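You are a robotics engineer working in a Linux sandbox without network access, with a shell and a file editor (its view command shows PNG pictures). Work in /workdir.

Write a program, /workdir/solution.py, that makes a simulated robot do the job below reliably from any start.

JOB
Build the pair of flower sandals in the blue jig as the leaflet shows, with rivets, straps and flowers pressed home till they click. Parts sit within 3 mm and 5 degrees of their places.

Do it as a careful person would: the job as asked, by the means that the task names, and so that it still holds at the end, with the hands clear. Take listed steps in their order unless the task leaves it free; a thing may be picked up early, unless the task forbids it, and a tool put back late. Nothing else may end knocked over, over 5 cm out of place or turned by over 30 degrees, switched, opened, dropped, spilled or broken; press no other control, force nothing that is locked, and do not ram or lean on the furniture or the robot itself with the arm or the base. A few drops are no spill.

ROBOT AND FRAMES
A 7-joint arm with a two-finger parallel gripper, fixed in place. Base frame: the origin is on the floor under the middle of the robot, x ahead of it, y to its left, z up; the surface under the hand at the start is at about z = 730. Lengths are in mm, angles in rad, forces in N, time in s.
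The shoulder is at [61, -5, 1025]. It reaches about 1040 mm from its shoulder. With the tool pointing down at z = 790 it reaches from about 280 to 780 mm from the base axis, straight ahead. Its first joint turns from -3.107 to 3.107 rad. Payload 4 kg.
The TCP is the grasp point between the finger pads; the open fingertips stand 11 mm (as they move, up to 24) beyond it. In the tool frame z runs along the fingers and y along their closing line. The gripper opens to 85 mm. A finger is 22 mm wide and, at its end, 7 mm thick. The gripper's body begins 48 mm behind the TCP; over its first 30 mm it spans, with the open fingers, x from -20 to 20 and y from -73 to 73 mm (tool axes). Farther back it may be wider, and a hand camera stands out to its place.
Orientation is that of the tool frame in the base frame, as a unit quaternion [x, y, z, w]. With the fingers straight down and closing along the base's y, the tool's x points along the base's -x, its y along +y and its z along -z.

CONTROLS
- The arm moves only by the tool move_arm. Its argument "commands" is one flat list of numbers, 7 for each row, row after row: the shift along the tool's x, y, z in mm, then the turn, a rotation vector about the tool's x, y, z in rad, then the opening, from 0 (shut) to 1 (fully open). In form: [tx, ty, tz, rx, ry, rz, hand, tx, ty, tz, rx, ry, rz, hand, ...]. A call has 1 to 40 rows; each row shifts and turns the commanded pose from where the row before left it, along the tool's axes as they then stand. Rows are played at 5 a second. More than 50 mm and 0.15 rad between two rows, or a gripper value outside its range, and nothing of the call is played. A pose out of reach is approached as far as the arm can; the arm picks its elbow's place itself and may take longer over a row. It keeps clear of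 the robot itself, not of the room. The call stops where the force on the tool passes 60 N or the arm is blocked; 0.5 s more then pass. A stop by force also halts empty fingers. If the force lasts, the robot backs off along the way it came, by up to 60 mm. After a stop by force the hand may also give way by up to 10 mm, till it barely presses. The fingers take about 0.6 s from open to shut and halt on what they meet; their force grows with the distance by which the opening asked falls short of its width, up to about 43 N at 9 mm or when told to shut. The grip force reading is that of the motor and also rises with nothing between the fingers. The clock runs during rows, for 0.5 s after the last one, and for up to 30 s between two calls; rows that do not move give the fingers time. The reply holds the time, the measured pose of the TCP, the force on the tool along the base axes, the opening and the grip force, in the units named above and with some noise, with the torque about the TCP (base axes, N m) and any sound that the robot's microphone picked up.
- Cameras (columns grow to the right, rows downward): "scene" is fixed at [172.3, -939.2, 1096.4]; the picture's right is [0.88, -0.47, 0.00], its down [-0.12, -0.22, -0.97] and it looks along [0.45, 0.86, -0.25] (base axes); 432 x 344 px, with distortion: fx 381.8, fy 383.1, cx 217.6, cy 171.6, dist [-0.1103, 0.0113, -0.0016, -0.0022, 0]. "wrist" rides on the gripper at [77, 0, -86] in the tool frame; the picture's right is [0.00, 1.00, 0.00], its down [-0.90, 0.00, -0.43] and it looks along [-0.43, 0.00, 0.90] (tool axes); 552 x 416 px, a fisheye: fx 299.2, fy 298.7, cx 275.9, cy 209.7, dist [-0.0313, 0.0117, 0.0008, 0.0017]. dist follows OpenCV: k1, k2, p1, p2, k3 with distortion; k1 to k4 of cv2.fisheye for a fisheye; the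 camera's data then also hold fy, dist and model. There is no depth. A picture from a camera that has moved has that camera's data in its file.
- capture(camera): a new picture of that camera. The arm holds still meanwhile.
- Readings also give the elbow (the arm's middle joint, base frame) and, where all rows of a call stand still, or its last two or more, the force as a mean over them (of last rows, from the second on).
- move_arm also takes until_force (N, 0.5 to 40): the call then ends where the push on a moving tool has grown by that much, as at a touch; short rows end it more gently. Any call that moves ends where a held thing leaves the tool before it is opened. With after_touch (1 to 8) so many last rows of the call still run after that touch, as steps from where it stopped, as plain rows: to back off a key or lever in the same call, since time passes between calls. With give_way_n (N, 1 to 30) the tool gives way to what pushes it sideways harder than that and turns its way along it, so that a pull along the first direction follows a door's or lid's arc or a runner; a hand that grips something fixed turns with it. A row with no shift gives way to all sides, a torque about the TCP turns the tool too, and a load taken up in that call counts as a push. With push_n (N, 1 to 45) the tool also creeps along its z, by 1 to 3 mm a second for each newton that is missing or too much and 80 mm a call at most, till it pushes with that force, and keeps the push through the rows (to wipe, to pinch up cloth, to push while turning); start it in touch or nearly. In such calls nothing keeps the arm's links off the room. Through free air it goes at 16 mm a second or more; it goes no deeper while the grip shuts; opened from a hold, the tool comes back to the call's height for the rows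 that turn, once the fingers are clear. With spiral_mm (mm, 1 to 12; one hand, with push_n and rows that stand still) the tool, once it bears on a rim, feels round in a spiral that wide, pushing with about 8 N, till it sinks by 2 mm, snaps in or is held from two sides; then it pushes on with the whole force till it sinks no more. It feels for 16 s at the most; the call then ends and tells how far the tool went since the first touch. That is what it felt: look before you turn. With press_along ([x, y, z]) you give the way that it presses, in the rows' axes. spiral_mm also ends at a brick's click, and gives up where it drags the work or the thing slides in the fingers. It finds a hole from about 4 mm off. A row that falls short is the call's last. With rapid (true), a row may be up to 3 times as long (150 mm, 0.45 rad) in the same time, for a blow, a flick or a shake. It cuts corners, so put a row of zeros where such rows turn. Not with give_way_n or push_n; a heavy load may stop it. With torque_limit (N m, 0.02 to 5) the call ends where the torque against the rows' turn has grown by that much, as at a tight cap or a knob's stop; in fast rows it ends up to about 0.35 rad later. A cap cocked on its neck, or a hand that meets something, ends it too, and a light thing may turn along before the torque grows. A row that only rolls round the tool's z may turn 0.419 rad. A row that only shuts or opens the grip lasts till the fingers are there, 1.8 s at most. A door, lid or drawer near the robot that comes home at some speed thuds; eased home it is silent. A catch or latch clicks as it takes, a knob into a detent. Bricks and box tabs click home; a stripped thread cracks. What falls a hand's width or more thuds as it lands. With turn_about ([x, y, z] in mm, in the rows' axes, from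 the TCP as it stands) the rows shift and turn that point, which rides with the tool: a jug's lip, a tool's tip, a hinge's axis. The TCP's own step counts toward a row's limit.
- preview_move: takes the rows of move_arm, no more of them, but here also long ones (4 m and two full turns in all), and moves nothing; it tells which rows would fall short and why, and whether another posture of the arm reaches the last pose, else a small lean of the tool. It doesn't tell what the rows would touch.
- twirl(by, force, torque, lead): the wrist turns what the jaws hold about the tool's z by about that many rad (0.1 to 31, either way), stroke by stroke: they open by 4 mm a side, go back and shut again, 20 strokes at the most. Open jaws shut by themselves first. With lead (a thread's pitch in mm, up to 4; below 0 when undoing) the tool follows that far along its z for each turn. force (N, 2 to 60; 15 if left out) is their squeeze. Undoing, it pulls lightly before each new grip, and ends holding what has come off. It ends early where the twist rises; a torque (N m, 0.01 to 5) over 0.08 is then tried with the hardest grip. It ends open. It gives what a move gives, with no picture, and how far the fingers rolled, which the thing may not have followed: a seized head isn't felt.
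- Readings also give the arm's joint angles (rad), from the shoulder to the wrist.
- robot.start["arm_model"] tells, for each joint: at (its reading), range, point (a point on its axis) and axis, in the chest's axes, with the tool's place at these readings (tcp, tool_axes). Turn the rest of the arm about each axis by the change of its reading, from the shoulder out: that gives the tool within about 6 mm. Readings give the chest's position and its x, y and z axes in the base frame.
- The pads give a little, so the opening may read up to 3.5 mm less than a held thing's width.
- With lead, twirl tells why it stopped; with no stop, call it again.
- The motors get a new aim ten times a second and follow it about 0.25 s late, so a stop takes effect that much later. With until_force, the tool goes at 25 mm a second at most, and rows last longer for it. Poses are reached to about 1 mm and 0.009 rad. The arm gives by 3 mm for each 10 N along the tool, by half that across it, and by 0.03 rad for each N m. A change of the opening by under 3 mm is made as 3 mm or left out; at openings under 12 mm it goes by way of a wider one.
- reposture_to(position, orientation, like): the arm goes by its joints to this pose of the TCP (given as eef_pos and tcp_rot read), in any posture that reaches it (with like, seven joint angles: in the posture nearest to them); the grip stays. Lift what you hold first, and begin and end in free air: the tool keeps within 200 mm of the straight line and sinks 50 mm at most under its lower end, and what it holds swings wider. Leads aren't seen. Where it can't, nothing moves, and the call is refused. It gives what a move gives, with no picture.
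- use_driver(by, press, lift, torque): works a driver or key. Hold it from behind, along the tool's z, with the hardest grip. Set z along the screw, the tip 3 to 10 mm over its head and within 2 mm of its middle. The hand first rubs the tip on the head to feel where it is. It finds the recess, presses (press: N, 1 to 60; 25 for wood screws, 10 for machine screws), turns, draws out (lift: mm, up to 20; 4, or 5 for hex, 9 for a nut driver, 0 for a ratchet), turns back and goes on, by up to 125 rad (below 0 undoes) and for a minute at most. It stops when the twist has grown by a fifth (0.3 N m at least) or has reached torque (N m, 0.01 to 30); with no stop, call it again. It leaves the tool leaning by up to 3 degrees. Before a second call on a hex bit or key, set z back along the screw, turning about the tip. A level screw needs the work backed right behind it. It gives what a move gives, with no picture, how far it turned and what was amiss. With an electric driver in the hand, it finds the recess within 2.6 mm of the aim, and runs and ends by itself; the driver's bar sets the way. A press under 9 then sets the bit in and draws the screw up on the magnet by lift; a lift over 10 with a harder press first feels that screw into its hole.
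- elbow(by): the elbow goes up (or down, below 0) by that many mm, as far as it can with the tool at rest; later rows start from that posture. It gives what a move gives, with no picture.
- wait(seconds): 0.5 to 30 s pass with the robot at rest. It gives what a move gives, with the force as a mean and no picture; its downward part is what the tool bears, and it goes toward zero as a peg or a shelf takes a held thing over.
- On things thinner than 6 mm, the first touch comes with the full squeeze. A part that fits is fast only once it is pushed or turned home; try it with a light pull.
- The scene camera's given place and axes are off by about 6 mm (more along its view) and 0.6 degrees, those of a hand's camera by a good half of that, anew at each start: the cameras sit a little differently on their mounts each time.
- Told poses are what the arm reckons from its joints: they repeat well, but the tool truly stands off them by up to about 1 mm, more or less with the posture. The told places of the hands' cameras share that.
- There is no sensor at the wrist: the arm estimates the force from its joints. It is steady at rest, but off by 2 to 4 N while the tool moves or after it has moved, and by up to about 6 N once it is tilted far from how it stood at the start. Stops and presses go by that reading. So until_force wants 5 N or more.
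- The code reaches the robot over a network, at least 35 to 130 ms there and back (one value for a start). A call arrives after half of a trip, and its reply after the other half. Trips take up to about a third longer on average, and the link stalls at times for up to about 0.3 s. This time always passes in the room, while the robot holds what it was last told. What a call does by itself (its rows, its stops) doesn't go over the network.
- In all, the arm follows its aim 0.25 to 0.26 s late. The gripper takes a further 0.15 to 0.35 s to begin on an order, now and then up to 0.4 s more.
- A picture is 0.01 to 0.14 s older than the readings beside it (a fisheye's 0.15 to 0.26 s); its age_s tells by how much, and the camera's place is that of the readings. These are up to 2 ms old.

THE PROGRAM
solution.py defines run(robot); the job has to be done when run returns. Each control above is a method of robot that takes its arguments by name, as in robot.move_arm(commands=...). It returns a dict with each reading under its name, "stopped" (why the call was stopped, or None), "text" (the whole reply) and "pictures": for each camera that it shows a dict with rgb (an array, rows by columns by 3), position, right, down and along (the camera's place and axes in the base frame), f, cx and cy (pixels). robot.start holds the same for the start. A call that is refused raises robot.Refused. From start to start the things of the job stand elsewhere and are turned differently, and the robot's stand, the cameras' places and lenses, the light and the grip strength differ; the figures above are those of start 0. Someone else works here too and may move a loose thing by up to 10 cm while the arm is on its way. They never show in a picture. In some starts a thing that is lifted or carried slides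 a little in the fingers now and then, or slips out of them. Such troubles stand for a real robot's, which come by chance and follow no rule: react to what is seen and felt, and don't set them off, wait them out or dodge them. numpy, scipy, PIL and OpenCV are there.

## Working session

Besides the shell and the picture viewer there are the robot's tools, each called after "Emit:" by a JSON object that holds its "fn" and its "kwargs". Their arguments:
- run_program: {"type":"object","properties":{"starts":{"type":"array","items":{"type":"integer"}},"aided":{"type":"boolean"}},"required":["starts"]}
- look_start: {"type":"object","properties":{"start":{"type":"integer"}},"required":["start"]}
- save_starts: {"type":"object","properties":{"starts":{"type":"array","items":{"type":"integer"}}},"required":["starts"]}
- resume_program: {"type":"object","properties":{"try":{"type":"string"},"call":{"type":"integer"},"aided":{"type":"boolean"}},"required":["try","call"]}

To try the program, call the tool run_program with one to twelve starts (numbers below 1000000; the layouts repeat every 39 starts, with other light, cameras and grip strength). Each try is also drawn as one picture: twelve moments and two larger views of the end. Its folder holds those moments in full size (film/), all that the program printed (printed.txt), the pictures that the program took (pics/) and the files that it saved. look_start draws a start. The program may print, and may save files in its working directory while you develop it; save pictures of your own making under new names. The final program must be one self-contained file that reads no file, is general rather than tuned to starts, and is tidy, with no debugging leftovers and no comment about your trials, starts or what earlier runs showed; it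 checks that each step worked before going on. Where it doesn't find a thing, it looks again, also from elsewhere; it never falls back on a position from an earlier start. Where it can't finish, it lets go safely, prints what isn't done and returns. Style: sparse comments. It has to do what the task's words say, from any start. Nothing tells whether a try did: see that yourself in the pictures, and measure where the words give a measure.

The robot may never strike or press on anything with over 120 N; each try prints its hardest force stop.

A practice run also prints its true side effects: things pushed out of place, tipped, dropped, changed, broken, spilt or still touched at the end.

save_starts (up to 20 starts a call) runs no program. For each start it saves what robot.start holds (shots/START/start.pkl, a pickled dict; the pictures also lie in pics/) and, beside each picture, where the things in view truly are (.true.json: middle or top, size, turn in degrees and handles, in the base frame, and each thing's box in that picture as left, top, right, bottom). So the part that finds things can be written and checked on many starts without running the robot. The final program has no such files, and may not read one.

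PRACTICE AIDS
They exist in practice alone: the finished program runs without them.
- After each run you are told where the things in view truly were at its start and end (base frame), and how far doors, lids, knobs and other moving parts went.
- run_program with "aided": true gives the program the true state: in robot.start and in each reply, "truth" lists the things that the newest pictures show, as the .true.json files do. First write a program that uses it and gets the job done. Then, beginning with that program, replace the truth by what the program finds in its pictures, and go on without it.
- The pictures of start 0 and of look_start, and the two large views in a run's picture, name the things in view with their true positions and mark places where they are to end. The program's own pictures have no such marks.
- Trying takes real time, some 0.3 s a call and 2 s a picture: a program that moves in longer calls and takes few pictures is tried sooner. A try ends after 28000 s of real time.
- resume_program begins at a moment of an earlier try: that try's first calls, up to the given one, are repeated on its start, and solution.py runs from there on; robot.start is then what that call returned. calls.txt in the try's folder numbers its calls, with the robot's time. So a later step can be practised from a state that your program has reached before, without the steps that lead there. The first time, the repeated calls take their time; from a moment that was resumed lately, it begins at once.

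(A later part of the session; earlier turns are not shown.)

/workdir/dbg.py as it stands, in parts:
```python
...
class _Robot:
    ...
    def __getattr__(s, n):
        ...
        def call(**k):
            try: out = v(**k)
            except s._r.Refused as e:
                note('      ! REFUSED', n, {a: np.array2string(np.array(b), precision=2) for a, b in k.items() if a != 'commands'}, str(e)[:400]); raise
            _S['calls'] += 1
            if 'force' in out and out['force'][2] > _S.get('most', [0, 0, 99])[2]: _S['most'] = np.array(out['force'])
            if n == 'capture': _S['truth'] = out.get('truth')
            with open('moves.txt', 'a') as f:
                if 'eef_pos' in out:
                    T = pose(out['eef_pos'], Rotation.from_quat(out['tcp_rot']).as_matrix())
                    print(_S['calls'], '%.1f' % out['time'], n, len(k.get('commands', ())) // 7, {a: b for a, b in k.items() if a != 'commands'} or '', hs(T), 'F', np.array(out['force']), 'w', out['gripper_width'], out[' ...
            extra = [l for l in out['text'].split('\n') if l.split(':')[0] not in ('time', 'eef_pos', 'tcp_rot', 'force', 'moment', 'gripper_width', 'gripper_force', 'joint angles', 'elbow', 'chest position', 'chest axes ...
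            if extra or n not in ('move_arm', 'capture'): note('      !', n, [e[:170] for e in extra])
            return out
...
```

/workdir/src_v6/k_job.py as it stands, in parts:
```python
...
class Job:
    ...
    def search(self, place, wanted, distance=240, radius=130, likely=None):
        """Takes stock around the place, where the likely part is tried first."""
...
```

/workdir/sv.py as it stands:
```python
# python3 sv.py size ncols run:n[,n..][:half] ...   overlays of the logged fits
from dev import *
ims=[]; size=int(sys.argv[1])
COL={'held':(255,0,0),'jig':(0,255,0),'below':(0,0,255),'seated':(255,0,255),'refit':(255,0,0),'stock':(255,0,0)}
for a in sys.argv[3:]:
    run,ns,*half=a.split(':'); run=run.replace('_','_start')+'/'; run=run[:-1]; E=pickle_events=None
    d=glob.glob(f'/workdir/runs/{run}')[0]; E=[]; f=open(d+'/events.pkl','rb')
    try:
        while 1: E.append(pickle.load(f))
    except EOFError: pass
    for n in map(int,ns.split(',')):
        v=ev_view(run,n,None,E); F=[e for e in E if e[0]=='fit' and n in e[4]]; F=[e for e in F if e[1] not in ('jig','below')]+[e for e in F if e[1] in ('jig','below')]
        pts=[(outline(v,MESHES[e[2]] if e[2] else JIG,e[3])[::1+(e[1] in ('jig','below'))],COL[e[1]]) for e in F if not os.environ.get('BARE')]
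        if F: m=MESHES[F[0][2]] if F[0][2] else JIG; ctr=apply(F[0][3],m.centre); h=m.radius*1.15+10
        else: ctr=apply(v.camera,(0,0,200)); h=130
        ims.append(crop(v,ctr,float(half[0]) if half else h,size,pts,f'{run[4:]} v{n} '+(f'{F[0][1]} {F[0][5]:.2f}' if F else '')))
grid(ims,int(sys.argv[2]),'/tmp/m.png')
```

```bash
cd /workdir && sed -n 268,284p runs/040_start101/log.txt | cut -c1-330; grep -n -B7 -A4 "^590 " runs/040_start101/moves.txt | grep -v capture | sed -E 's/ F \[[^]]*\]//; s/\{.*\}//' | cut -c1-170; grep -l "leant\|hardest press" runs/0[34]*/log.txt; grep -h "leant\|hardest press" runs/0[34]*/log.txt | cut -c1-200
```

```text
 742 c578   press 47 met True snaps 1
 742 c578 == STEP right toe strap q [ 0.5  0.9  0.8  1.2 -0.6  1.2  0.2] wall 1465
 742 c578  pick ('toe strap', 0) stage [476.6 -83.1 763.1] yaw -26 pitch -45 w49 g8 -> [ 544.3 -114.6  764.1] yaw -90 pitch 40
 750 c584   refit v96 ('toe strap', 0) 0.58 [454.4 -71.9 746.9] y153.6 t86.0 moved [-0.7  0.7  0.6] [ 0.   0.6 -0.7] 
 753 c586   lower f8 left -1.3  F[ 3.1 -0.2  1.4] xy[-1.1  1. ] w65.2
 754 c587   grip 49.2 of 49.1 f22 off [ 0.4  0.7 -1.8] [-0.5  0.3  0.1]
 755 c588       DETOUR from [-0.   1.3  0.7  1.1 -0.6  1.9  0.2] pred [ 0.81  1.25  1.17  1.74 -0.57  0.73 -1.22]
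 755 c589       ! move_arm ['the forearm leant on something, up to 61 N', 'hardest press of base, trunk or arm so far: 60 N', 'stops so far: 1', 'stopped in row 24: the arm was blocked (forearm on something outside); the commanded pose is now the measured one']
 763 c589       DETOUR from [ 0.4  1.9  1.7  1.2 -0.3  1.3 -1.3] pred [ 0.79  1.21  1.11  1.73 -0.49  0.7  -1.29]
 763 c590       ! move_arm ['the forearm leant on something, up to 61 N', 'heard: pop, pop', 'hardest press of base, trunk or arm so far: 60 N', 'stops so far: 2', 'stopped in row 4: the arm was blocked (forearm on something outside); the commanded pose is now the measured one']
 766 c591       ! move_arm ['the forearm leant on something, up to 27 N', 'hardest press of base, trunk or arm so far: 60 N', 'stops so far: 2']
 767 c592       ! reposture_to ['the forearm leant on something, up to 22 N', 'hardest press of base, trunk or arm so far: 60 N', 'stops so far: 2']
 772 c593       ! move_arm ['hardest press of base, trunk or arm so far: 60 N', 'stops so far: 2']
 774 c594       ! move_arm ['hardest press of base, trunk or arm so far: 60 N', 'stops so far: 2']
 775 c595   held v97 True 0.66 0.71 0.57 0.71 0.50 0.71 0.71 0.50 [-0.  -0.9 -0.2] [-0.3  0.8 -0.1] 
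 775 c596       ! move_arm ['hardest press of base, trunk or arm so far: 60 N', 'stops so far: 2']
 776 c597       ! move_arm ['hardest press of base, trunk or arm so far: 60 N', 'stops so far: 2']
578-585 751.5 move_arm 1  [474.5 -81.8 792. ] yaw -27 pitch -46 w 65.2 0.0 q [ 0.    1.25  0.73  1.06 -0.61  1.88  0.23] 
579-586 753.2 move_arm 6  [474.8 -81.7 762.1] yaw -27 pitch -46 w 65.2 0.1 q [-0.01  1.29  0.71  1.04 -0.63  1.84  0.23] 
580-587 754.4 move_arm 1  [474.8 -81.6 762.4] yaw -27 pitch -46 w 49.2 21.5 q [-0.01  1.29  0.71  1.04 -0.63  1.84  0.23] 
581-588 755.4 move_arm 2  [474.6 -82.1 776.4] yaw -27 pitch -46 w 49.2 22.1 q [-0.01  1.27  0.71  1.05 -0.62  1.86  0.23] 
582-   way to [ 544.8 -115.5  776.6] yaw -90 pitch 40 pred [ 0.81  1.25  1.17  1.74 -0.57  0.73 -1.22] n 38 tried 20 top 905
583-589 763.1 move_arm 38  [ 507.4 -349.   869.6] yaw -14 pitch 69 w 49.2 22.0 q [ 0.4   1.94  1.66  1.16 -0.25  1.31 -1.31] stopped in row 24: the arm was blocked (forea
584-   way to [ 544.8 -115.5  776.6] yaw -90 pitch 40 pred [ 0.79  1.21  1.11  1.73 -0.49  0.7  -1.29] n 22 tried 20 top 947
585:590 766.5 move_arm 22  [ 500.9 -348.2  889.1] yaw -0 pitch 73 w 49.2 21.5 q [ 0.39  1.95  1.69  1.17 -0.23  1.33 -1.39] stopped in row 4: the arm was blocked (forearm
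586-591 767.2 move_arm 1  [ 500.6 -348.5  889.8] yaw -0 pitch 73 w 49.2 21.0 q [ 0.39  1.95  1.69  1.17 -0.23  1.33 -1.39] 
587-592 772.5 reposture_to 0  [ 544.8 -115.3  886.6] yaw -90 pitch 40 w 49.2 21.3 q [ 0.1   0.7  -0.11  1.67  0.86  1.12 -2.28] 
588-   way to [ 544.8 -115.5  776.6] yaw -90 pitch 40 pred [ 0.13  0.9  -0.05  1.71  0.96  0.94 -2.49] n 4 tried 1 top 887
589-593 774.2 move_arm 4  [ 544.9 -115.7  776.5] yaw -90 pitch 40 w 49.2 21.5 q [ 0.13  0.91 -0.05  1.71  0.96  0.94 -2.49] 
runs/040_start101/log.txt
 755 c589       ! move_arm ['the forearm leant on something, up to 61 N', 'hardest press of base, trunk or arm so far: 60 N', 'stops so far: 1', 'stopped in row 24: the arm was blocked (forearm on som
 763 c590       ! move_arm ['the forearm leant on something, up to 61 N', 'heard: pop, pop', 'hardest press of base, trunk or arm so far: 60 N', 'stops so far: 2', 'stopped in row 4: the arm was block
 766 c591       ! move_arm ['the forearm leant on something, up to 27 N', 'hardest press of base, trunk or arm so far: 60 N', 'stops so far: 2']
 767 c592       ! reposture_to ['the forearm leant on something, up to 22 N', 'hardest press of base, trunk or arm so far: 60 N', 'stops so far: 2']
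 772 c593       ! move_arm ['hardest press of base, trunk or arm so far: 60 N', 'stops so far: 2']
 774 c594       ! move_arm ['hardest press of base, trunk or arm so far: 60 N', 'stops so far: 2']
 775 c596       ! move_arm ['hardest press of base, trunk or arm so far: 60 N', 'stops so far: 2']
 776 c597       ! move_arm ['hardest press of base, trunk or arm so far: 60 N', 'stops so far: 2']
 778 c598       ! move_arm ['hardest press of base, trunk or arm so far: 60 N', 'stops so far: 2']
 779 c599       ! move_arm ['hardest press of base, trunk or arm so far: 60 N', 'stops so far: 2']
 780 c600       ! move_arm ['hardest press of base, trunk or arm so far: 60 N', 'stops so far: 2']
 786 c601       ! move_arm ['hardest press of base, trunk or arm so far: 60 N', 'stops so far: 2']
 787 c603       ! move_arm ['hardest press of base, trunk or arm so far: 60 N', 'stops so far: 2']
 789 c604       ! move_arm ['hardest press of base, trunk or arm so far: 60 N', 'stops so far: 2']
 789 c606       ! move_arm ['hardest press of base, trunk or arm so far: 60 N', 'stops so far: 2']
 790 c607       ! move_arm ['hardest press of base, trunk or arm so far: 60 N', 'stops so far: 2']
 792 c608       ! move_arm ['hardest press of base, trunk or arm so far: 60 N', 'stops so far: 2']
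 793 c609       ! move_arm ['hardest press of base, trunk or arm so far: 60 N', 'stops so far: 2']
 794 c610       ! move_arm ['hardest press of base, trunk or arm so far: 60 N', 'stops so far: 2']
 798 c611       ! move_arm ['hardest press of base, trunk or arm so far: 60 N', 'stops so far: 2']
 799 c613       ! move_arm ['hardest press of base, trunk or arm so far: 60 N', 'stops so far: 2']
 800 c614       ! move_arm ['hardest press of base, trunk or arm so far: 60 N', 'stops so far: 2']
 801 c615       ! move_arm ['hardest press of base, trunk or arm so far: 60 N', 'stops so far: 2']
 802 c616       ! move_arm ['hardest press of base, trunk or arm so far: 60 N', 'stops so far: 2']
 803 c617       ! move_arm ['hardest press of base, trunk or arm so far: 60 N', 'stops so far: 2']
 804 c618       ! move_arm ['hardest press of base, trunk or arm so far: 60 N', 'stops so far: 2']
 806 c619       ! move_arm ['hardest press of base, trunk or arm so far: 60 N', 'stops so far: 2']
 806 c621       ! move_arm ['hardest press of base, trunk or arm so far: 60 N', 'stops so far: 2']
 807 c622       ! move_arm ['hardest press of base, trunk or arm so far: 60 N', 'stops so far: 2']
 809 c623       ! move_arm ['hardest press of base, trunk or arm so far: 60 N', 'stops so far: 2']
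 810 c624       ! move_arm ['hardest press of base, trunk or arm so far: 60 N', 'stops so far: 2']
 812 c625       ! move_arm ['hardest press of base, trunk or arm so far: 60 N', 'stops so far: 2']
 812 c627       ! move_arm ['hardest press of base, trunk or arm so far: 60 N', 'stops so far: 2']
 813 c628       ! move_arm ['hardest press of base, trunk or arm so far: 60 N', 'stops so far: 2']
 814 c629       ! move_arm ['hardest press of base, trunk or arm so far: 60 N', 'stops so far: 2']
 815 c630       ! move_arm ['hardest press of base, trunk or arm so far: 60 N', 'stops so far: 2']
 816 c631       ! move_arm ['hardest press of base, trunk or arm so far: 60 N', 'stops so far: 2']
 816 c632       ! move_arm ['hardest press of base, trunk or arm so far: 60 N', 'stops so far: 2']
 817 c633       ! move_arm ['hardest press of base, trunk or arm so far: 60 N', 'stops so far: 2']
 818 c634       ! move_arm ['hardest press of base, trunk or arm so far: 60 N', 'stops so far: 2']
 820 c635       ! move_arm ['hardest press of base, trunk or arm so far: 60 N', 'stops so far: 2']
 820 c636       ! move_arm ['hardest press of base, trunk or arm so far: 60 N', 'stops so far: 2']
 822 c637       ! move_arm ['hardest press of base, trunk or arm so far: 60 N', 'stops so far: 2']
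 823 c639       ! move_arm ['hardest press of base, trunk or arm so far: 60 N', 'stops so far: 2']
 824 c640       ! move_arm ['hardest press of base, trunk or arm so far: 60 N', 'stops so far: 2']
 825 c641       ! move_arm ['hardest press of base, trunk or arm so far: 60 N', 'stops so far: 2']
 826 c642       ! move_arm ['hardest press of base, trunk or arm so far: 60 N', 'stops so far: 2']
 826 c643       ! move_arm ['hardest press of base, trunk or arm so far: 60 N', 'stops so far: 2']
 828 c644       ! move_arm ['hardest press of base, trunk or arm so far: 60 N', 'stops so far: 2']
 829 c645       ! move_arm ['hardest press of base, trunk or arm so far: 60 N', 'stops so far: 2']
 830 c646       ! move_arm ['hardest press of base, trunk or arm so far: 60 N', 'stops so far: 2']
 831 c648       ! move_arm ['hardest press of base, trunk or arm so far: 60 N', 'stops so far: 2']
 832 c649       ! move_arm ['hardest press of base, trunk or arm so far: 60 N', 'stops so far: 2']
 834 c650       ! move_arm ['hardest press of base, trunk or arm so far: 60 N', 'stops so far: 2']
 835 c651       ! move_arm ['hardest press of base, trunk or arm so far: 60 N', 'stops so far: 2']
 836 c652       ! move_arm ['hardest press of base, trunk or arm so far: 60 N', 'stops so far: 2']
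 837 c654       ! move_arm ['hardest press of base, trunk or arm so far: 60 N', 'stops so far: 2']
 838 c655       ! move_arm ['hardest press of base, trunk or arm so far: 60 N', 'stops so far: 2']
 839 c656       ! move_arm ['hardest press of base, trunk or arm so far: 60 N', 'stops so far: 2']
 840 c657       ! move_arm ['hardest press of base, trunk or arm so far: 60 N', 'stops so far: 2']
 841 c658       ! move_arm ['hardest press of base, trunk or arm so far: 60 N', 'stops so far: 2']
 842 c659       ! move_arm ['hardest press of base, trunk or arm so far: 60 N', 'stops so far: 2']
 842 c660       ! move_arm ['hardest press of base, trunk or arm so far: 60 N', 'stops so far: 2']
 843 c661       ! move_arm ['hardest press of base, trunk or arm so far: 60 N', 'stops so far: 2']
 845 c662       ! move_arm ['hardest press of base, trunk or arm so far: 60 N', 'stops so far: 2']
 845 c663       ! move_arm ['hardest press of base, trunk or arm so far: 60 N', 'stops so far: 2']
 848 c664       ! move_arm ['hardest press of base, trunk or arm so far: 60 N', 'stops so far: 2']
 850 c665       ! move_arm ['hardest press of base, trunk or arm so far: 60 N', 'stops so far: 2']
 851 c666       ! move_arm ['hardest press of base, trunk or arm so far: 60 N', 'stops so far: 2']
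 852 c667       ! move_arm ['hardest press of base, trunk or arm so far: 60 N', 'stops so far: 2']
 854 c668       ! move_arm ['hardest press of base, trunk or arm so far: 60 N', 'stops so far: 2']
 855 c670       ! move_arm ['hardest press of base, trunk or arm so far: 60 N', 'stops so far: 2']
 856 c671       ! move_arm ['hardest press of base, trunk or arm so far: 60 N', 'stops so far: 2']
 857 c673       ! move_arm ['hardest press of base, trunk or arm so far: 60 N', 'stops so far: 2']
 858 c674       ! move_arm ['hardest press of base, trunk or arm so far: 60 N', 'stops so far: 2']
 860 c675       ! move_arm ['hardest press of base, trunk or arm so far: 60 N', 'stops so far: 2']
 861 c676       ! move_arm ['hardest press of base, trunk or arm so far: 60 N', 'stops so far: 2']
 862 c677       ! move_arm ['hardest press of base, trunk or arm so far: 60 N', 'stops so far: 2']
 865 c678       ! move_arm ['hardest press of base, trunk or arm so far: 60 N', 'stops so far: 2']
 865 c680       ! move_arm ['hardest press of base, trunk or arm so far: 60 N', 'stops so far: 2']
 867 c681       ! move_arm ['hardest press of base, trunk or arm so far: 60 N', 'stops so far: 2']
 868 c682       ! move_arm ['hardest press of base, trunk or arm so far: 60 N', 'stops so far: 2']
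 868 c683       ! move_arm ['hardest press of base, trunk or arm so far: 60 N', 'stops so far: 2']
 869 c684       ! move_arm ['hardest press of base, trunk or arm so far: 60 N', 'stops so far: 2']
 870 c685       ! move_arm ['hardest press of base, trunk or arm so far: 60 N', 'stops so far: 2']
 871 c686       ! move_arm ['hardest press of base, trunk or arm so far: 60 N', 'stops so far: 2']
 872 c687       ! move_arm ['hardest press of base, trunk or arm so far: 60 N', 'stops so far: 2']
 874 c688       ! move_arm ['hardest press of base, trunk or arm so far: 60 N', 'stops so far: 2']
 875 c690       ! move_arm ['hardest press of base, trunk or arm so far: 60 N', 'stops so far: 2']
 876 c691       ! move_arm ['hardest press of base, trunk or arm so far: 60 N', 'stops so far: 2']
 877 c692       ! move_arm ['hardest press of base, trunk or arm so far: 60 N', 'stops so far: 2']
 877 c693       ! move_arm ['hardest press of base, trunk or arm so far: 60 N', 'stops so far: 2']
 879 c694       ! move_arm ['hardest press of base, trunk or arm so far: 60 N', 'stops so far: 2']
 880 c695       ! move_arm ['hardest press of base, trunk or arm so far: 60 N', 'stops so far: 2']
 881 c696       ! move_arm ['hardest press of base, trunk or arm so far: 60 N', 'stops so far: 2']
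 882 c698       ! move_arm ['hardest press of base, trunk or arm so far: 60 N', 'stops so far: 2']
 883 c699       ! move_arm ['hardest press of base, trunk or arm so far: 60 N', 'stops so far: 2']
 884 c700       ! move_arm ['hardest press of base, trunk or arm so far: 60 N', 'stops so far: 2']
 886 c701       ! move_arm ['hardest press of base, trunk or arm so far: 60 N', 'stops so far: 2']
 887 c702       ! move_arm ['hardest press of base, trunk or arm so far: 60 N', 'stops so far: 2']
 888 c703       ! move_arm ['hardest press of base, trunk or arm so far: 60 N', 'stops so far: 2']
 889 c705       ! move_arm ['hardest press of base, trunk or arm so far: 60 N', 'stops so far: 2']
 890 c706       ! move_arm ['hardest press of base, trunk or arm so far: 60 N', 'stops so far: 2']
 891 c707       ! move_arm ['hardest press of base, trunk or arm so far: 60 N', 'stops so far: 2']
 892 c708       ! move_arm ['hardest press of base, trunk or arm so far: 60 N', 'stops so far: 2']
 892 c709       ! move_arm ['hardest press of base, trunk or arm so far: 60 N', 'stops so far: 2']
 894 c710       ! move_arm ['hardest press of base, trunk or arm so far: 60 N', 'stops so far: 2']
 895 c711       ! move_arm ['hardest press of base, trunk or arm so far: 60 N', 'stops so far: 2']
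 896 c712       ! move_arm ['hardest press of base, trunk or arm so far: 60 N', 'stops so far: 2']
 897 c714       ! move_arm ['hardest press of base, trunk or arm so far: 60 N', 'stops so far: 2']
 898 c715       ! move_arm ['hardest press of base, trunk or arm so far: 60 N', 'stops so far: 2']
 899 c716       ! move_arm ['hardest press of base, trunk or arm so far: 60 N', 'stops so far: 2']
< truncated lines 143-231 >
... arm so far: 60 N', 'stops so far: 2']
1010 c818       ! move_arm ['hardest press of base, trunk or arm so far: 60 N', 'stops so far: 2']
1011 c819       ! move_arm ['hardest press of base, trunk or arm so far: 60 N', 'stops so far: 2']
1012 c820       ! move_arm ['hardest press of base, trunk or arm so far: 60 N', 'stops so far: 2']
1014 c821       ! move_arm ['hardest press of base, trunk or arm so far: 60 N', 'stops so far: 2']
1015 c822       ! move_arm ['hardest press of base, trunk or arm so far: 60 N', 'stops so far: 2']
1016 c823       ! move_arm ['hardest press of base, trunk or arm so far: 60 N', 'stops so far: 2']
1017 c825       ! move_arm ['hardest press of base, trunk or arm so far: 60 N', 'stops so far: 2']
1018 c826       ! move_arm ['hardest press of base, trunk or arm so far: 60 N', 'stops so far: 2']
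1019 c827       ! move_arm ['hardest press of base, trunk or arm so far: 60 N', 'stops so far: 2']
1020 c828       ! move_arm ['hardest press of base, trunk or arm so far: 60 N', 'stops so far: 2']
1021 c829       ! move_arm ['hardest press of base, trunk or arm so far: 60 N', 'stops so far: 2']
1022 c830       ! move_arm ['hardest press of base, trunk or arm so far: 60 N', 'stops so far: 2']
1022 c831       ! move_arm ['hardest press of base, trunk or arm so far: 60 N', 'stops so far: 2']
1023 c832       ! move_arm ['hardest press of base, trunk or arm so far: 60 N', 'stops so far: 2']
1025 c833       ! move_arm ['hardest press of base, trunk or arm so far: 60 N', 'stops so far: 2']
1025 c834       ! move_arm ['hardest press of base, trunk or arm so far: 60 N', 'stops so far: 2']
1027 c835       ! move_arm ['hardest press of base, trunk or arm so far: 60 N', 'stops so far: 2']
1028 c837       ! move_arm ['hardest press of base, trunk or arm so far: 60 N', 'stops so far: 2']
1029 c838       ! move_arm ['hardest press of base, trunk or arm so far: 60 N', 'stops so far: 2']
1030 c839       ! move_arm ['hardest press of base, trunk or arm so far: 60 N', 'stops so far: 2']
1030 c840       ! move_arm ['hardest press of base, trunk or arm so far: 60 N', 'stops so far: 2']
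1032 c841       ! move_arm ['hardest press of base, trunk or arm so far: 60 N', 'stops so far: 2']
1033 c842       ! move_arm ['hardest press of base, trunk or arm so far: 60 N', 'stops so far: 2']
1035 c843       ! move_arm ['hardest press of base, trunk or arm so far: 60 N', 'stops so far: 2']
1035 c845       ! move_arm ['hardest press of base, trunk or arm so far: 60 N', 'stops so far: 2']
1036 c846       ! move_arm ['hardest press of base, trunk or arm so far: 60 N', 'stops so far: 2']
1037 c847       ! move_arm ['hardest press of base, trunk or arm so far: 60 N', 'stops so far: 2']
1038 c848       ! move_arm ['hardest press of base, trunk or arm so far: 60 N', 'stops so far: 2']
1040 c849       ! move_arm ['hardest press of base, trunk or arm so far: 60 N', 'stops so far: 2']
1040 c850       ! move_arm ['hardest press of base, trunk or arm so far: 60 N', 'stops so far: 2']
1042 c851       ! move_arm ['hardest press of base, trunk or arm so far: 60 N', 'stops so far: 2']
1043 c853       ! move_arm ['hardest press of base, trunk or arm so far: 60 N', 'stops so far: 2']
1044 c854       ! move_arm ['hardest press of base, trunk or arm so far: 60 N', 'stops so far: 2']
1045 c855       ! move_arm ['hardest press of base, trunk or arm so far: 60 N', 'stops so far: 2']
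1046 c856       ! move_arm ['hardest press of base, trunk or arm so far: 60 N', 'stops so far: 2']
1046 c857       ! move_arm ['hardest press of base, trunk or arm so far: 60 N', 'stops so far: 2']
1047 c858       ! move_arm ['hardest press of base, trunk or arm so far: 60 N', 'stops so far: 2']
1048 c859       ! move_arm ['hardest press of base, trunk or arm so far: 60 N', 'stops so far: 2']
1049 c860       ! move_arm ['hardest press of base, trunk or arm so far: 60 N', 'stops so far: 2']
1050 c861       ! move_arm ['hardest press of base, trunk or arm so far: 60 N', 'stops so far: 2']
1051 c862       ! move_arm ['hardest press of base, trunk or arm so far: 60 N', 'stops so far: 2']
1053 c863       ! move_arm ['hardest press of base, trunk or arm so far: 60 N', 'stops so far: 2']
1054 c865       ! move_arm ['hardest press of base, trunk or arm so far: 60 N', 'stops so far: 2']
1055 c866       ! move_arm ['hardest press of base, trunk or arm so far: 60 N', 'stops so far: 2']
1056 c867       ! move_arm ['hardest press of base, trunk or arm so far: 60 N', 'stops so far: 2']
1056 c868       ! move_arm ['hardest press of base, trunk or arm so far: 60 N', 'stops so far: 2']
1057 c869       ! move_arm ['hardest press of base, trunk or arm so far: 60 N', 'stops so far: 2']
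1058 c870       ! move_arm ['hardest press of base, trunk or arm so far: 60 N', 'stops so far: 2']
1059 c871       ! move_arm ['hardest press of base, trunk or arm so far: 60 N', 'stops so far: 2']
1060 c872       ! move_arm ['hardest press of base, trunk or arm so far: 60 N', 'stops so far: 2']
1062 c873       ! move_arm ['hardest press of base, trunk or arm so far: 60 N', 'stops so far: 2']
1064 c874       ! move_arm ['hardest press of base, trunk or arm so far: 60 N', 'stops so far: 2']
1066 c875       ! move_arm ['hardest press of base, trunk or arm so far: 60 N', 'stops so far: 2']
1067 c876       ! move_arm ['hardest press of base, trunk or arm so far: 60 N', 'stops so far: 2']
1068 c877       ! move_arm ['hardest press of base, trunk or arm so far: 60 N', 'stops so far: 2']
1069 c879       ! move_arm ['hardest press of base, trunk or arm so far: 60 N', 'stops so far: 2']
1070 c880       ! move_arm ['hardest press of base, trunk or arm so far: 60 N', 'stops so far: 2']
1071 c882       ! move_arm ['hardest press of base, trunk or arm so far: 60 N', 'stops so far: 2']
1072 c883       ! move_arm ['hardest press of base, trunk or arm so far: 60 N', 'stops so far: 2']
1074 c884       ! move_arm ['hardest press of base, trunk or arm so far: 60 N', 'stops so far: 2']
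1076 c885       ! move_arm ['hardest press of base, trunk or arm so far: 60 N', 'stops so far: 2']
1077 c886       ! move_arm ['hardest press of base, trunk or arm so far: 60 N', 'stops so far: 2']
1079 c887       ! move_arm ['hardest press of base, trunk or arm so far: 60 N', 'stops so far: 2']
1080 c889       ! move_arm ['hardest press of base, trunk or arm so far: 60 N', 'stops so far: 2']
1081 c890       ! move_arm ['hardest press of base, trunk or arm so far: 60 N', 'stops so far: 2']
1082 c891       ! move_arm ['hardest press of base, trunk or arm so far: 60 N', 'stops so far: 2']
1082 c892       ! move_arm ['hardest press of base, trunk or arm so far: 60 N', 'stops so far: 2']
1083 c893       ! move_arm ['hardest press of base, trunk or arm so far: 60 N', 'stops so far: 2']
1085 c894       ! move_arm ['hardest press of base, trunk or arm so far: 60 N', 'stops so far: 2']
1086 c895       ! move_arm ['hardest press of base, trunk or arm so far: 60 N', 'stops so far: 2']
1087 c896       ! move_arm ['hardest press of base, trunk or arm so far: 60 N', 'stops so far: 2']
1088 c898       ! move_arm ['hardest press of base, trunk or arm so far: 60 N', 'stops so far: 2']
1089 c899       ! move_arm ['hardest press of base, trunk or arm so far: 60 N', 'stops so far: 2']
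1090 c900       ! move_arm ['hardest press of base, trunk or arm so far: 60 N', 'stops so far: 2']
1091 c901       ! move_arm ['hardest press of base, trunk or arm so far: 60 N', 'stops so far: 2']
1092 c902       ! move_arm ['hardest press of base, trunk or arm so far: 60 N', 'stops so far: 2']
1094 c903       ! move_arm ['hardest press of base, trunk or arm so far: 60 N', 'stops so far: 2']
1095 c904       ! move_arm ['hardest press of base, trunk or arm so far: 60 N', 'stops so far: 2']
1096 c905       ! move_arm ['hardest press of base, trunk or arm so far: 60 N', 'stops so far: 2']
1097 c907       ! move_arm ['hardest press of base, trunk or arm so far: 60 N', 'stops so far: 2']
1099 c908       ! move_arm ['hardest press of base, trunk or arm so far: 60 N', 'stops so far: 2']
1101 c909       ! move_arm ['hardest press of base, trunk or arm so far: 60 N', 'stops so far: 2']
1102 c910       ! move_arm ['hardest press of base, trunk or arm so far: 60 N', 'stops so far: 2']
1102 c911       ! move_arm ['hardest press of base, trunk or arm so far: 60 N', 'stops so far: 2']
1104 c912       ! move_arm ['hardest press of base, trunk or arm so far: 60 N', 'stops so far: 2']
1105 c913       ! move_arm ['hardest press of base, trunk or arm so far: 60 N', 'stops so far: 2']
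1106 c914       ! move_arm ['heard: snap', 'hardest press of base, trunk or arm so far: 60 N', 'stops so far: 2']
1107 c915       ! move_arm ['hardest press of base, trunk or arm so far: 60 N', 'stops so far: 2']
1108 c916       ! move_arm ['hardest press of base, trunk or arm so far: 60 N', 'stops so far: 2']
1109 c917       ! move_arm ['hardest press of base, trunk or arm so far: 60 N', 'stops so far: 2']
1114 c918       ! move_arm ['hardest press of base, trunk or arm so far: 60 N', 'stops so far: 2']
1114 c920       ! move_arm ['hardest press of base, trunk or arm so far: 60 N', 'stops so far: 2']
1116 c921       ! move_arm ['hardest press of base, trunk or arm so far: 60 N', 'stops so far: 2']
1117 c923       ! move_arm ['hardest press of base, trunk or arm so far: 60 N', 'stops so far: 2']
1118 c924       ! move_arm ['hardest press of base, trunk or arm so far: 60 N', 'stops so far: 2']
1120 c925       ! move_arm ['hardest press of base, trunk or arm so far: 60 N', 'stops so far: 2']
1121 c926       ! move_arm ['hardest press of base, trunk or arm so far: 60 N', 'stops so far: 2']
1122 c927       ! move_arm ['hardest press of base, trunk or arm so far: 60 N', 'stops so far: 2']
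1124 c928       ! move_arm ['hardest press of base, trunk or arm so far: 60 N', 'stops so far: 2']
1125 c930       ! move_arm ['hardest press of base, trunk or arm so far: 60 N', 'stops so far: 2']
1126 c931       ! move_arm ['hardest press of base, trunk or arm so far: 60 N', 'stops so far: 2']
1127 c932       ! move_arm ['hardest press of base, trunk or arm so far: 60 N', 'stops so far: 2']
1128 c933       ! move_arm ['hardest press of base, trunk or arm so far: 60 N', 'stops so far: 2']
1130 c934       ! move_arm ['hardest press of base, trunk or arm so far: 60 N', 'stops so far: 2']
1131 c935       ! move_arm ['hardest press of base, trunk or arm so far: 60 N', 'stops so far: 2']
1132 c936       ! move_arm ['hardest press of base, trunk or arm so far: 60 N', 'stops so far: 2']
1133 c938       ! move_arm ['hardest press of base, trunk or arm so far: 60 N', 'stops so far: 2']
1134 c939       ! move_arm ['hardest press of base, trunk or arm so far: 60 N', 'stops so far: 2']
1136 c940       ! move_arm ['hardest press of base, trunk or arm so far: 60 N', 'stops so far: 2']
1136 c941       ! move_arm ['hardest press of base, trunk or arm so far: 60 N', 'stops so far: 2']
1138 c942       ! move_arm ['hardest press of base, trunk or arm so far: 60 N', 'stops so far: 2']
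1139 c943       ! move_arm ['hardest press of base, trunk or arm so far: 60 N', 'stops so far: 2']
1140 c944       ! move_arm ['hardest press of base, trunk or arm so far: 60 N', 'stops so far: 2']
1141 c945       ! move_arm ['heard: snap', 'hardest press of base, trunk or arm so far: 60 N', 'stops so far: 2']
1142 c946       ! move_arm ['hardest press of base, trunk or arm so far: 60 N', 'stops so far: 2']
1143 c947       ! move_arm ['hardest press of base, trunk or arm so far: 60 N', 'stops so far: 2']
1144 c948       ! move_arm ['hardest press of base, trunk or arm so far: 60 N', 'stops so far: 2']
1148 c949       ! move_arm ['hardest press of base, trunk or arm so far: 60 N', 'stops so far: 2']
1149 c951       ! move_arm ['hardest press of base, trunk or arm so far: 60 N', 'stops so far: 2']
1150 c952       ! move_arm ['hardest press of base, trunk or arm so far: 60 N', 'stops so far: 2']
1151 c954       ! move_arm ['hardest press of base, trunk or arm so far: 60 N', 'stops so far: 2']
1152 c955       ! move_arm ['hardest press of base, trunk or arm so far: 60 N', 'stops so far: 2']
1154 c956       ! move_arm ['hardest press of base, trunk or arm so far: 60 N', 'stops so far: 2']
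1155 c957       ! move_arm ['hardest press of base, trunk or arm so far: 60 N', 'stops so far: 2']
1156 c958       ! move_arm ['hardest press of base, trunk or arm so far: 60 N', 'stops so far: 2']
1159 c959       ! move_arm ['hardest press of base, trunk or arm so far: 60 N', 'stops so far: 2']
1160 c961       ! move_arm ['hardest press of base, trunk or arm so far: 60 N', 'stops so far: 2']
1161 c962       ! move_arm ['hardest press of base, trunk or arm so far: 60 N', 'stops so far: 2']
1162 c963       ! move_arm ['hardest press of base, trunk or arm so far: 60 N', 'stops so far: 2']
1162 c964       ! move_arm ['hardest press of base, trunk or arm so far: 60 N', 'stops so far: 2']
1163 c965       ! move_arm ['hardest press of base, trunk or arm so far: 60 N', 'stops so far: 2']
1164 c966       ! move_arm ['hardest press of base, trunk or arm so far: 60 N', 'stops so far: 2']
1165 c967       ! move_arm ['hardest press of base, trunk or arm so far: 60 N', 'stops so far: 2']
1166 c968       ! move_arm ['hardest press of base, trunk or arm so far: 60 N', 'stops so far: 2']
1167 c969       ! move_arm ['hardest press of base, trunk or arm so far: 60 N', 'stops so far: 2']
1168 c970       ! move_arm ['hardest press of base, trunk or arm so far: 60 N', 'stops so far: 2']
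1169 c971       ! move_arm ['hardest press of base, trunk or arm so far: 60 N', 'stops so far: 2']
1170 c973       ! move_arm ['hardest press of base, trunk or arm so far: 60 N', 'stops so far: 2']
1172 c974       ! move_arm ['hardest press of base, trunk or arm so far: 60 N', 'stops so far: 2']
1173 c975       ! move_arm ['hardest press of base, trunk or arm so far: 60 N', 'stops so far: 2']
1174 c976       ! move_arm ['hardest press of base, trunk or arm so far: 60 N', 'stops so far: 2']
1175 c977       ! move_arm ['hardest press of base, trunk or arm so far: 60 N', 'stops so far: 2']
1176 c978       ! move_arm ['hardest press of base, trunk or arm so far: 60 N', 'stops so far: 2']
1177 c979       ! move_arm ['heard: snap', 'hardest press of base, trunk or arm so far: 60 N', 'stops so far: 2']
1178 c980       ! move_arm ['hardest press of base, trunk or arm so far: 60 N', 'stops so far: 2']
1179 c981       ! move_arm ['hardest press of base, trunk or arm so far: 60 N', 'stops so far: 2']
1180 c982       ! move_arm ['hardest press of base, trunk or arm so far: 60 N', 'stops so far: 2']
1181 c983       ! move_arm ['hardest press of base, trunk or arm so far: 60 N', 'stops so far: 2']
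1183 c984       ! move_arm ['hardest press of base, trunk or arm so far: 60 N', 'stops so far: 2']
1185 c985       ! move_arm ['hardest press of base, trunk or arm so far: 60 N', 'stops so far: 2']
```

```bash
cd /workdir && awk '/STEP right toe/,0' runs/040_start99/log.txt | cut -c1-190 | head -52
```

```text
 771 c598 == STEP right toe strap q [ 0.   0.8 -0.2  1.2  0.1  1.1 -0.2] wall 1470
 771 c598  pick ('toe strap', 0) stage [ 511.6 -193.1  765.8] yaw -49 pitch -37 w49 g8 -> [ 565.  -195.8  761.2] yaw 90 pitch 50
 780 c604   refit v98 ('toe strap', 0) 0.56 [ 498.1 -177.   747.1] y130.7 t85.9 moved [ 0.  -0.2  0.2] [-1.   0.1  0.2] 
 784 c606   lower f8 left 0.6  F[ 0.6 -0.7 -1.6] xy[-1.4 -0.5] w65.1
 786 c607   grip 49.3 of 49.1 f23 off [ 1.4 -0.7 -0.2] [0.1 0.1 0.2]
 793 c611   held v99 True 0.57 0.72 0.72 0.58 0.70 0.58 0.72 0.57 [ 4.6 -0.1  3.5] [ 0.  11.3  0.4] 
 796 c613   lower f8 left 8.0 STOP F[ 1.5 -2.   0.2] xy[-0.8 -0.9] w49.3
 798 c615  pick ('toe strap', 0) final [ 564.2 -179.1  766.7] yaw -90 pitch -0 w49 g8 -> [649.1 -37.5 797. ] yaw -0 pitch 0
 808 c621   refit v101 ('toe strap', 0) 0.63 [ 565.7 -183.1  739. ] y-90.1 t0.0 moved [ 1.5 -4.  -0. ] [ 0.   0.  -0.1] 
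 810 c623   lower f6 left -0.1  F[-0.1 -1.5 -0.1] xy[-0.5  0.6] w64.5
 812 c624   grip 49.3 of 49.1 f23 off [ 0.   0.5 -0.1] [ 0.1 -0.3  0.1]
 817 c628   held v102 True 0.26 0.39 0.39 0.32 0.41 0.32 0.34 0.45 [-12.9  -0.9   7. ] [  1.9 -17.9  -0.5] 
 817 c628   work v102 0.52/0.47 [ 0.4 -0.3 -0.2] [0.1 0.1 0.2] 0.42/0.52 [ 0.1 -0.3  0. ] [0.  0.  0.1]
 821 c631   settle [-0.2  0.2  0.1] [-0.   0.2  0.2]
 823 c632   lower f6 left 6.8 STOP F[-0.7 -1.   1. ] xy[-0.6  0.5] w48.8
 826 c636   work v103 0.60/0.51 [0.4 0.1 0.2] [ 0.1 -0.1  0.1] 0.54/0.65 [-0.  -0.   0.1] [-0.   0.1 -0.2]
 826 c636   seated False 0.31/0.91 [1.  2.9 0.2 0.4] 
 831 c639   settle [-0.1  0.1  0.1] [-0.2 -0.3 -0.2]
 833 c640   lower f6 left -0.8  F[ 0.4  0.5 -0.5] xy[-0.3  0. ] w0.0
 834 c641   press 47 met False snaps 0
 837 c644   work v104 0.56/0.57 [-0.4 -0.1 -0.1] [ 0.2 -0.  -0.2] 0.54/0.70 [ 0.1 -0.1  0. ] [0.  0.1 0.2]
 837 c644   seated False 0.28/0.89 [1.1 2.9 0.2 0.2] 
 837 c644  TROUBLE the part did not go home [649. -37. 791.]
 848 c655   refit v107 ('toe strap', 0) NOT SEEN 
 848 c655 stock v105 ('toe strap', 0) gone [] new ["('toe strap', 0) [637. -37. 787.] t86 0.51"] missing []
 848 c655   refit v107 ('toe strap', 0) 0.55 [655.9 -37.4 784.6] y-1.9 t86.0 moved [-0.2  0.6 -0.6] [ 3.9 -0.5  0.2] 
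 848 c655  pick ('toe strap', 0) stage [631.9 -36.5 801.1] yaw -2 pitch 46 w49 g8 -> [ 582.6 -191.   764.1] yaw -120 pitch -40
 871 c661   refit v109 ('toe strap', 0) 0.55 [655.9 -37.  785.5] y-1.6 t86.0 moved [0.  0.4 0.9] [ 0.  -0.   0.8] 
 873 c663   lower f8 left -1.6  F[-0.8  0.5  1.7] xy[ 0.2 -0.1] w65.1
 875 c664   grip 49.3 of 49.1 f23 off [ 0.1 -0.2 -0.4] [ 0.4 -0.2 -0.2]
 882 c668   held v110 True 0.65 0.66 0.43 0.66 0.43 0.62 0.63 0.66 [-0.2 -0.7 -0.4] [0.9 0.6 1.4] 
 884 c670   lower f8 left 8.1 STOP F[-0.6 -1.6  0.4] xy[ 0.  -0.2] w49.3
 887 c672  pick ('toe strap', 0) final [ 590.  -178.5  766.7] yaw 60 pitch 0 w49 g8 -> [649.5 -38.  796.7] yaw -0 pitch 0
 896 c678   refit v112 ('toe strap', 0) 0.47 [ 588.3 -178.5  739. ] y-120.2 t0.0 moved [-1.8  0.   0.1] [-0.   0.  -0.1] 
 899 c680   lower f6 left 0.1  F[ 0.1 -1.4 -0.7] xy[-0.3  0.4] w64.5
 900 c681   grip 49.3 of 49.1 f23 off [ 0.2 -0.1  0.9] [ 0.1  0.  -0.3]
 905 c685   held v113 True 0.49 0.42 0.42 0.50 0.41 0.42 0.50 0.42 [-0.8 -0.8  0. ] [ 0.4 -0.4  1.1] 
 905 c685   work v113 0.50/0.47 [ 0.1 -0.2  0.6] [-0.2 -0.2  0.2] 0.20/0.49 [ 0.4  0.3 -0. ] [-0.   0.   0.1]
 908 c688   settle [ 0.3 -0.2  0. ] [-0.  -0.4  0. ]
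 910 c689   lower f6 left 11.2 STOP F[-1.   1.2  1.3] xy[ 0.9 -0.7] w49.3
 913 c693   held v114 True 0.50 0.50 0.41 0.41 0.42 0.30 0.50 0.40 [-0.   0.1  0.1] [-0.5  0.1  0.1] 
 913 c693   work v114 0.51/0.47 [ 0.2 -0.2  0.2] [-0.2 -0.2 -0. ] 0.21/0.48 [0.8 0.2 0. ] [ 0.   0.  -0.2]
 913 c693   PECK [ 0.9 -0.7  7.2] sunk 5.0 -> [-0.2  0. ]
 915 c695   settle [ 0.1 -0.3 -0.1] [-0.1  0.6 -0.1]
 917 c696   lower f6 left 9.4 STOP F[ 0.3  0.4 -0.4] xy[-0.1  0.1] w49.3
 918 c697   lower f11 left 3.7  F[1.1 1.  4.3] xy[1.3 0.7] w49.3
 922 c701   work v115 0.57/0.56 [-0.1 -0.1  0.1] [-0.1 -0.1 -0. ] 0.27/0.70 [ 0.8  0.5 -0.1] [-0.  -0.1 -0.3]
 922 c701   seated False 0.29/0.77 [ 1.1 -0.3  0.4  0.1] 
 927 c704   settle [ 0.2 -0.2  0. ] [ 0.2  0.1 -0.1]
 928 c705   lower f6 left 0.1  F[1.8 0.2 0. ] xy[0.4 0. ] w0.0
 930 c706   press 47 met False snaps 0
 932 c709   work v116 0.61/0.57 [0.3 0.1 0.4] [-0.1 -0.2  0.2] 0.38/0.70 [ 1.6  1.  -0.2] [-0.  -0.   0.5]
```

```bash
cd /workdir && sed -i "s/'mean force', 'taken', 'truth')/'mean force', 'taken', 'truth', 'stops so far', 'hardest press of base, trunk or arm so far')/" dbg.py; python3 sv.py 400 4 040_99:101,102,103,107,109:45 040_108:114,115,116:110
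```

```text
(no output)
```

View /tmp/m.png

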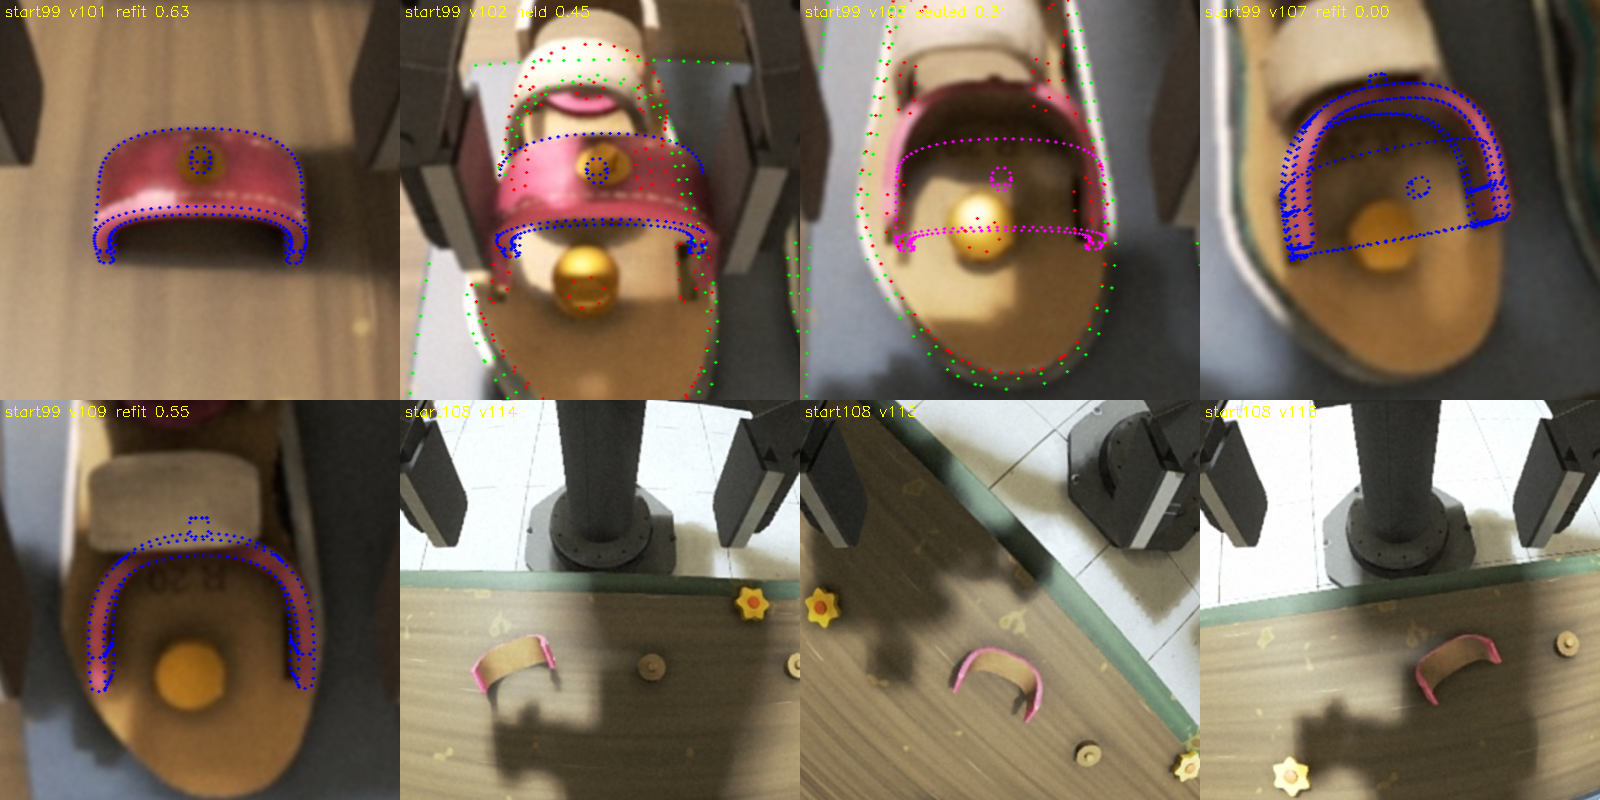

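```bash
cd /workdir && sed -n 178,199p runs/040_start89/log.txt | cut -c1-170; grep -h -B3 -A4 "pop" runs/032_start40/log.txt | cut -c1-150; grep -c "pop" runs/03[012]*/log.txt | grep -v ":0"; python3 - <<'E'
import glob,re,numpy as np
rows=[]
for f in sorted(glob.glob('runs/03[012]_*/log.txt')+glob.glob('runs/040_*/log.txt')):
    L=open(f).read().split('\n'); step=''
    for i,l in enumerate(L):
        if 'STEP' in l: step=l.split('STEP')[1].split(' q ')[0]
        m=re.search(r'held v(\d+) \w+ ([\d. ]+) \[([^]]*)\] \[([^]]*)\]',l)
        if m and 'strap' in step and ' work ' in L[i+1]:
            sc=list(map(float,m[2].split())); d=np.array(m[3].split(),float); r=np.array(m[4].split(),float)
            nxt=[x for x in L[i+1:i+12] if 'seated' in x or 'PECK' in x or 'PUT' in x][:1]
            rows.append(sc[0])
            if np.linalg.norm(d)>2.5 or np.linalg.norm(r)>4 or sc[0]<0.42: print(f[5:-8],step,'v'+m[1],sc[0],max(sc),d,r,nxt[0][10:60] if nxt else '')
print(len(rows))
E
```

```text
 497 c402   held v74 True 0.47 0.47 0.47 0.47 0.47 0.47 0.47 0.47 [0.5 0.  0. ] [-0.2  0.4  0. ] 
 500 c404   lower f6 left 8.1 STOP F[-0.5  0.3  2.2] xy[-1.5 -0.3] w38.1
 503 c406  pick ('heel strap', 0) final [617.   14.4 772.3] yaw 0 pitch 40 w39 g8 -> [640.3 252.6 810.1] yaw -1 pitch -10
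 508 c412   refit v76 ('heel strap', 0) 0.76 [647.1  13.7 742.8] y0.2 t50.1 moved [ 0.7 -0.8  0. ] [ 0.  -0.1  0. ] 
 512 c414   lower f8 left -0.4  F[0.4 0.  1.5] xy[ 1.3 -0. ] w56.3
 513 c415   grip 37.6 of 38.6 f18 off [-0.7 -0.2 -1. ] [ 0.1  0.1 -0. ]
 518 c419   held v77 True 0.58 0.59 0.59 0.59 0.59 0.59 0.59 0.59 [2.  0.3 0.2] [-0.   2.7  0.1] 
 518 c419   work v77 0.67/0.46 [-0.9  0.5 -0.3] [-0.  -0.3  0.1] 0.75/0.82 [ 0.4 -0.1  0.1] [-0.  -0.1 -0.2]
 524 c426   settle [ 0.4 -0.6 -0.3] [-0.1 -0.3  0. ]
 526 c427   lower f6 left 5.8 STOP F[-0.3  0.2  2.5] xy[ 0.4 -0.9] w37.6
 529 c431   work v78 0.65/0.53 [ 0.4 -0.  -0.3] [ 0.  -0.4  0. ] 0.70/0.78 [ 0.2 -0.6  0. ] [-0.  -0.1  0.3]
 529 c431   seated True 0.68/0.89 [0.3 1.3 0.3 0.7] 
 534 c436   settle [-0.2 -0.5  0.6] [ 0.   0.2 -0.3]
 536 c437   lower f6 left -0.4  F[1.1 0.1 1.4] xy[ 0.  -0.4] w49.9
 540 c442       ! move_arm ['heard: pop']
 541 c443       ! move_arm ['heard: snap, snap']
 542 c444       ! move_arm ['heard: pop']
 543 c444   pushed [-2.9  0.1 31.6] height -0.5 then [ 0.  -1.4  3.7] snaps 0 w 37.6 46.1
 543 c445       ! move_arm ['heard: snap']
 546 c446   press 47 met True snaps 1
 546 c446 == STEP right heel strap q [ 0.5  0.9  0.1  1.  -0.1  1.2 -0.4] wall 1004
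 546 c446  pick ('heel strap', 0) final [ 452.1 -202.9  763.5] yaw 15 pitch 41 w39 g8 -> [636.4 158.1 800.7] yaw 1 pitch -10
 667 c548   seated True 0.72/0.85 [0.8 2.4 2.3 0.2] 
 672 c552   settle [-0.3  0.4 -0.1] [-0.  -0.2  0.3]
 674 c553   lower f6 left 8.5 STOP F[ 0.6 -0.6  3.5] xy[-0.6  0.2] w0.0
 676 c557       ! move_arm ['heard: pop, snap']
 677 c558       ! move_arm ['heard: snap']
 679 c559   pushed [-3.3 -0.9 45.2] height 0.1 then [0.  0.1 4.1] snaps 1 w 0.0 29.8
 680 c560   press 47 met True snaps 1
 680 c560 == STEP right instep strap q [ 0.2  0.7  0.   1.5 -0.   1.  -0.2] wall 1421
runs/031_start57/log.txt:1
runs/032_start40/log.txt:1
030_start23  right instep strap v81 0.4 0.54 [6.8 0.6 0.3] [ 1.1 18.9  2.9]  PUT BACK
030_start26  left instep strap v97 0.4 0.4 [-0.3 -0.5 -0.1] [ 0.  -0.3  0.3]   seated True 0.64/0.86 [1.1 2.3 2.  0.6] 
031_start23  right toe strap v117 0.4 0.52 [ 1.8 -0.1  3.1] [-0.6  7.8  2.1]   seated True 0.69/0.86 [1.  2.5 0.2 0.1] 
032_start42  right toe strap v110 0.31 0.42 [-2.1 -1.3  4.3] [ 0.9 -7.5  0.7]   PECK [-0.1 -0.1  6.9] sunk 5.0 -> [0.8 0.2]
032_start42  right toe strap v115 0.44 0.54 [ 2.5 -0.2  1.5] [0.1 8.6 0.2]   PECK [0.5 0.7 7.5] sunk 5.0 -> [-0.6 -0.8]
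032_start47  left instep strap v89 0.3 0.5 [-1.1 -0.7  4.2] [-0.  -2.3  0.4]   seated True 0.64/0.87 [0.6 2.7 2.1 1.4] 
032_start62  left toe strap v102 0.35 0.65 [0.3 0.8 5.5] [0.2 0.1 0.5]   seated True 0.76/0.90 [2.  2.8 2.  0.5] 
040_start102  left instep strap v104 0.36 0.49 [-1.   0.2  3.7] [-0.4 -1.   0.7]   seated True 0.72/0.86 [0.5 2.9 1.6 0.5] 
040_start97  left heel strap v66 0.33 0.58 [1.9 1.3 1.5] [0.  4.6 0.3]   seated True 0.58/0.88 [0.3 1.7 0.8 0.4] 
040_start99  left instep strap v80 0.41 0.42 [-1.3 -1.4 -0.2] [-0.2 -1.5 -0.3]   seated True 0.62/0.88 [0.7 3.2 2.4 0.7] 
040_start99  right toe strap v102 0.26 0.45 [-12.9  -0.9   7. ] [  1.9 -17.9  -0.5]   seated False 0.31/0.91 [1.  2.9 0.2 0.4] 
296
```

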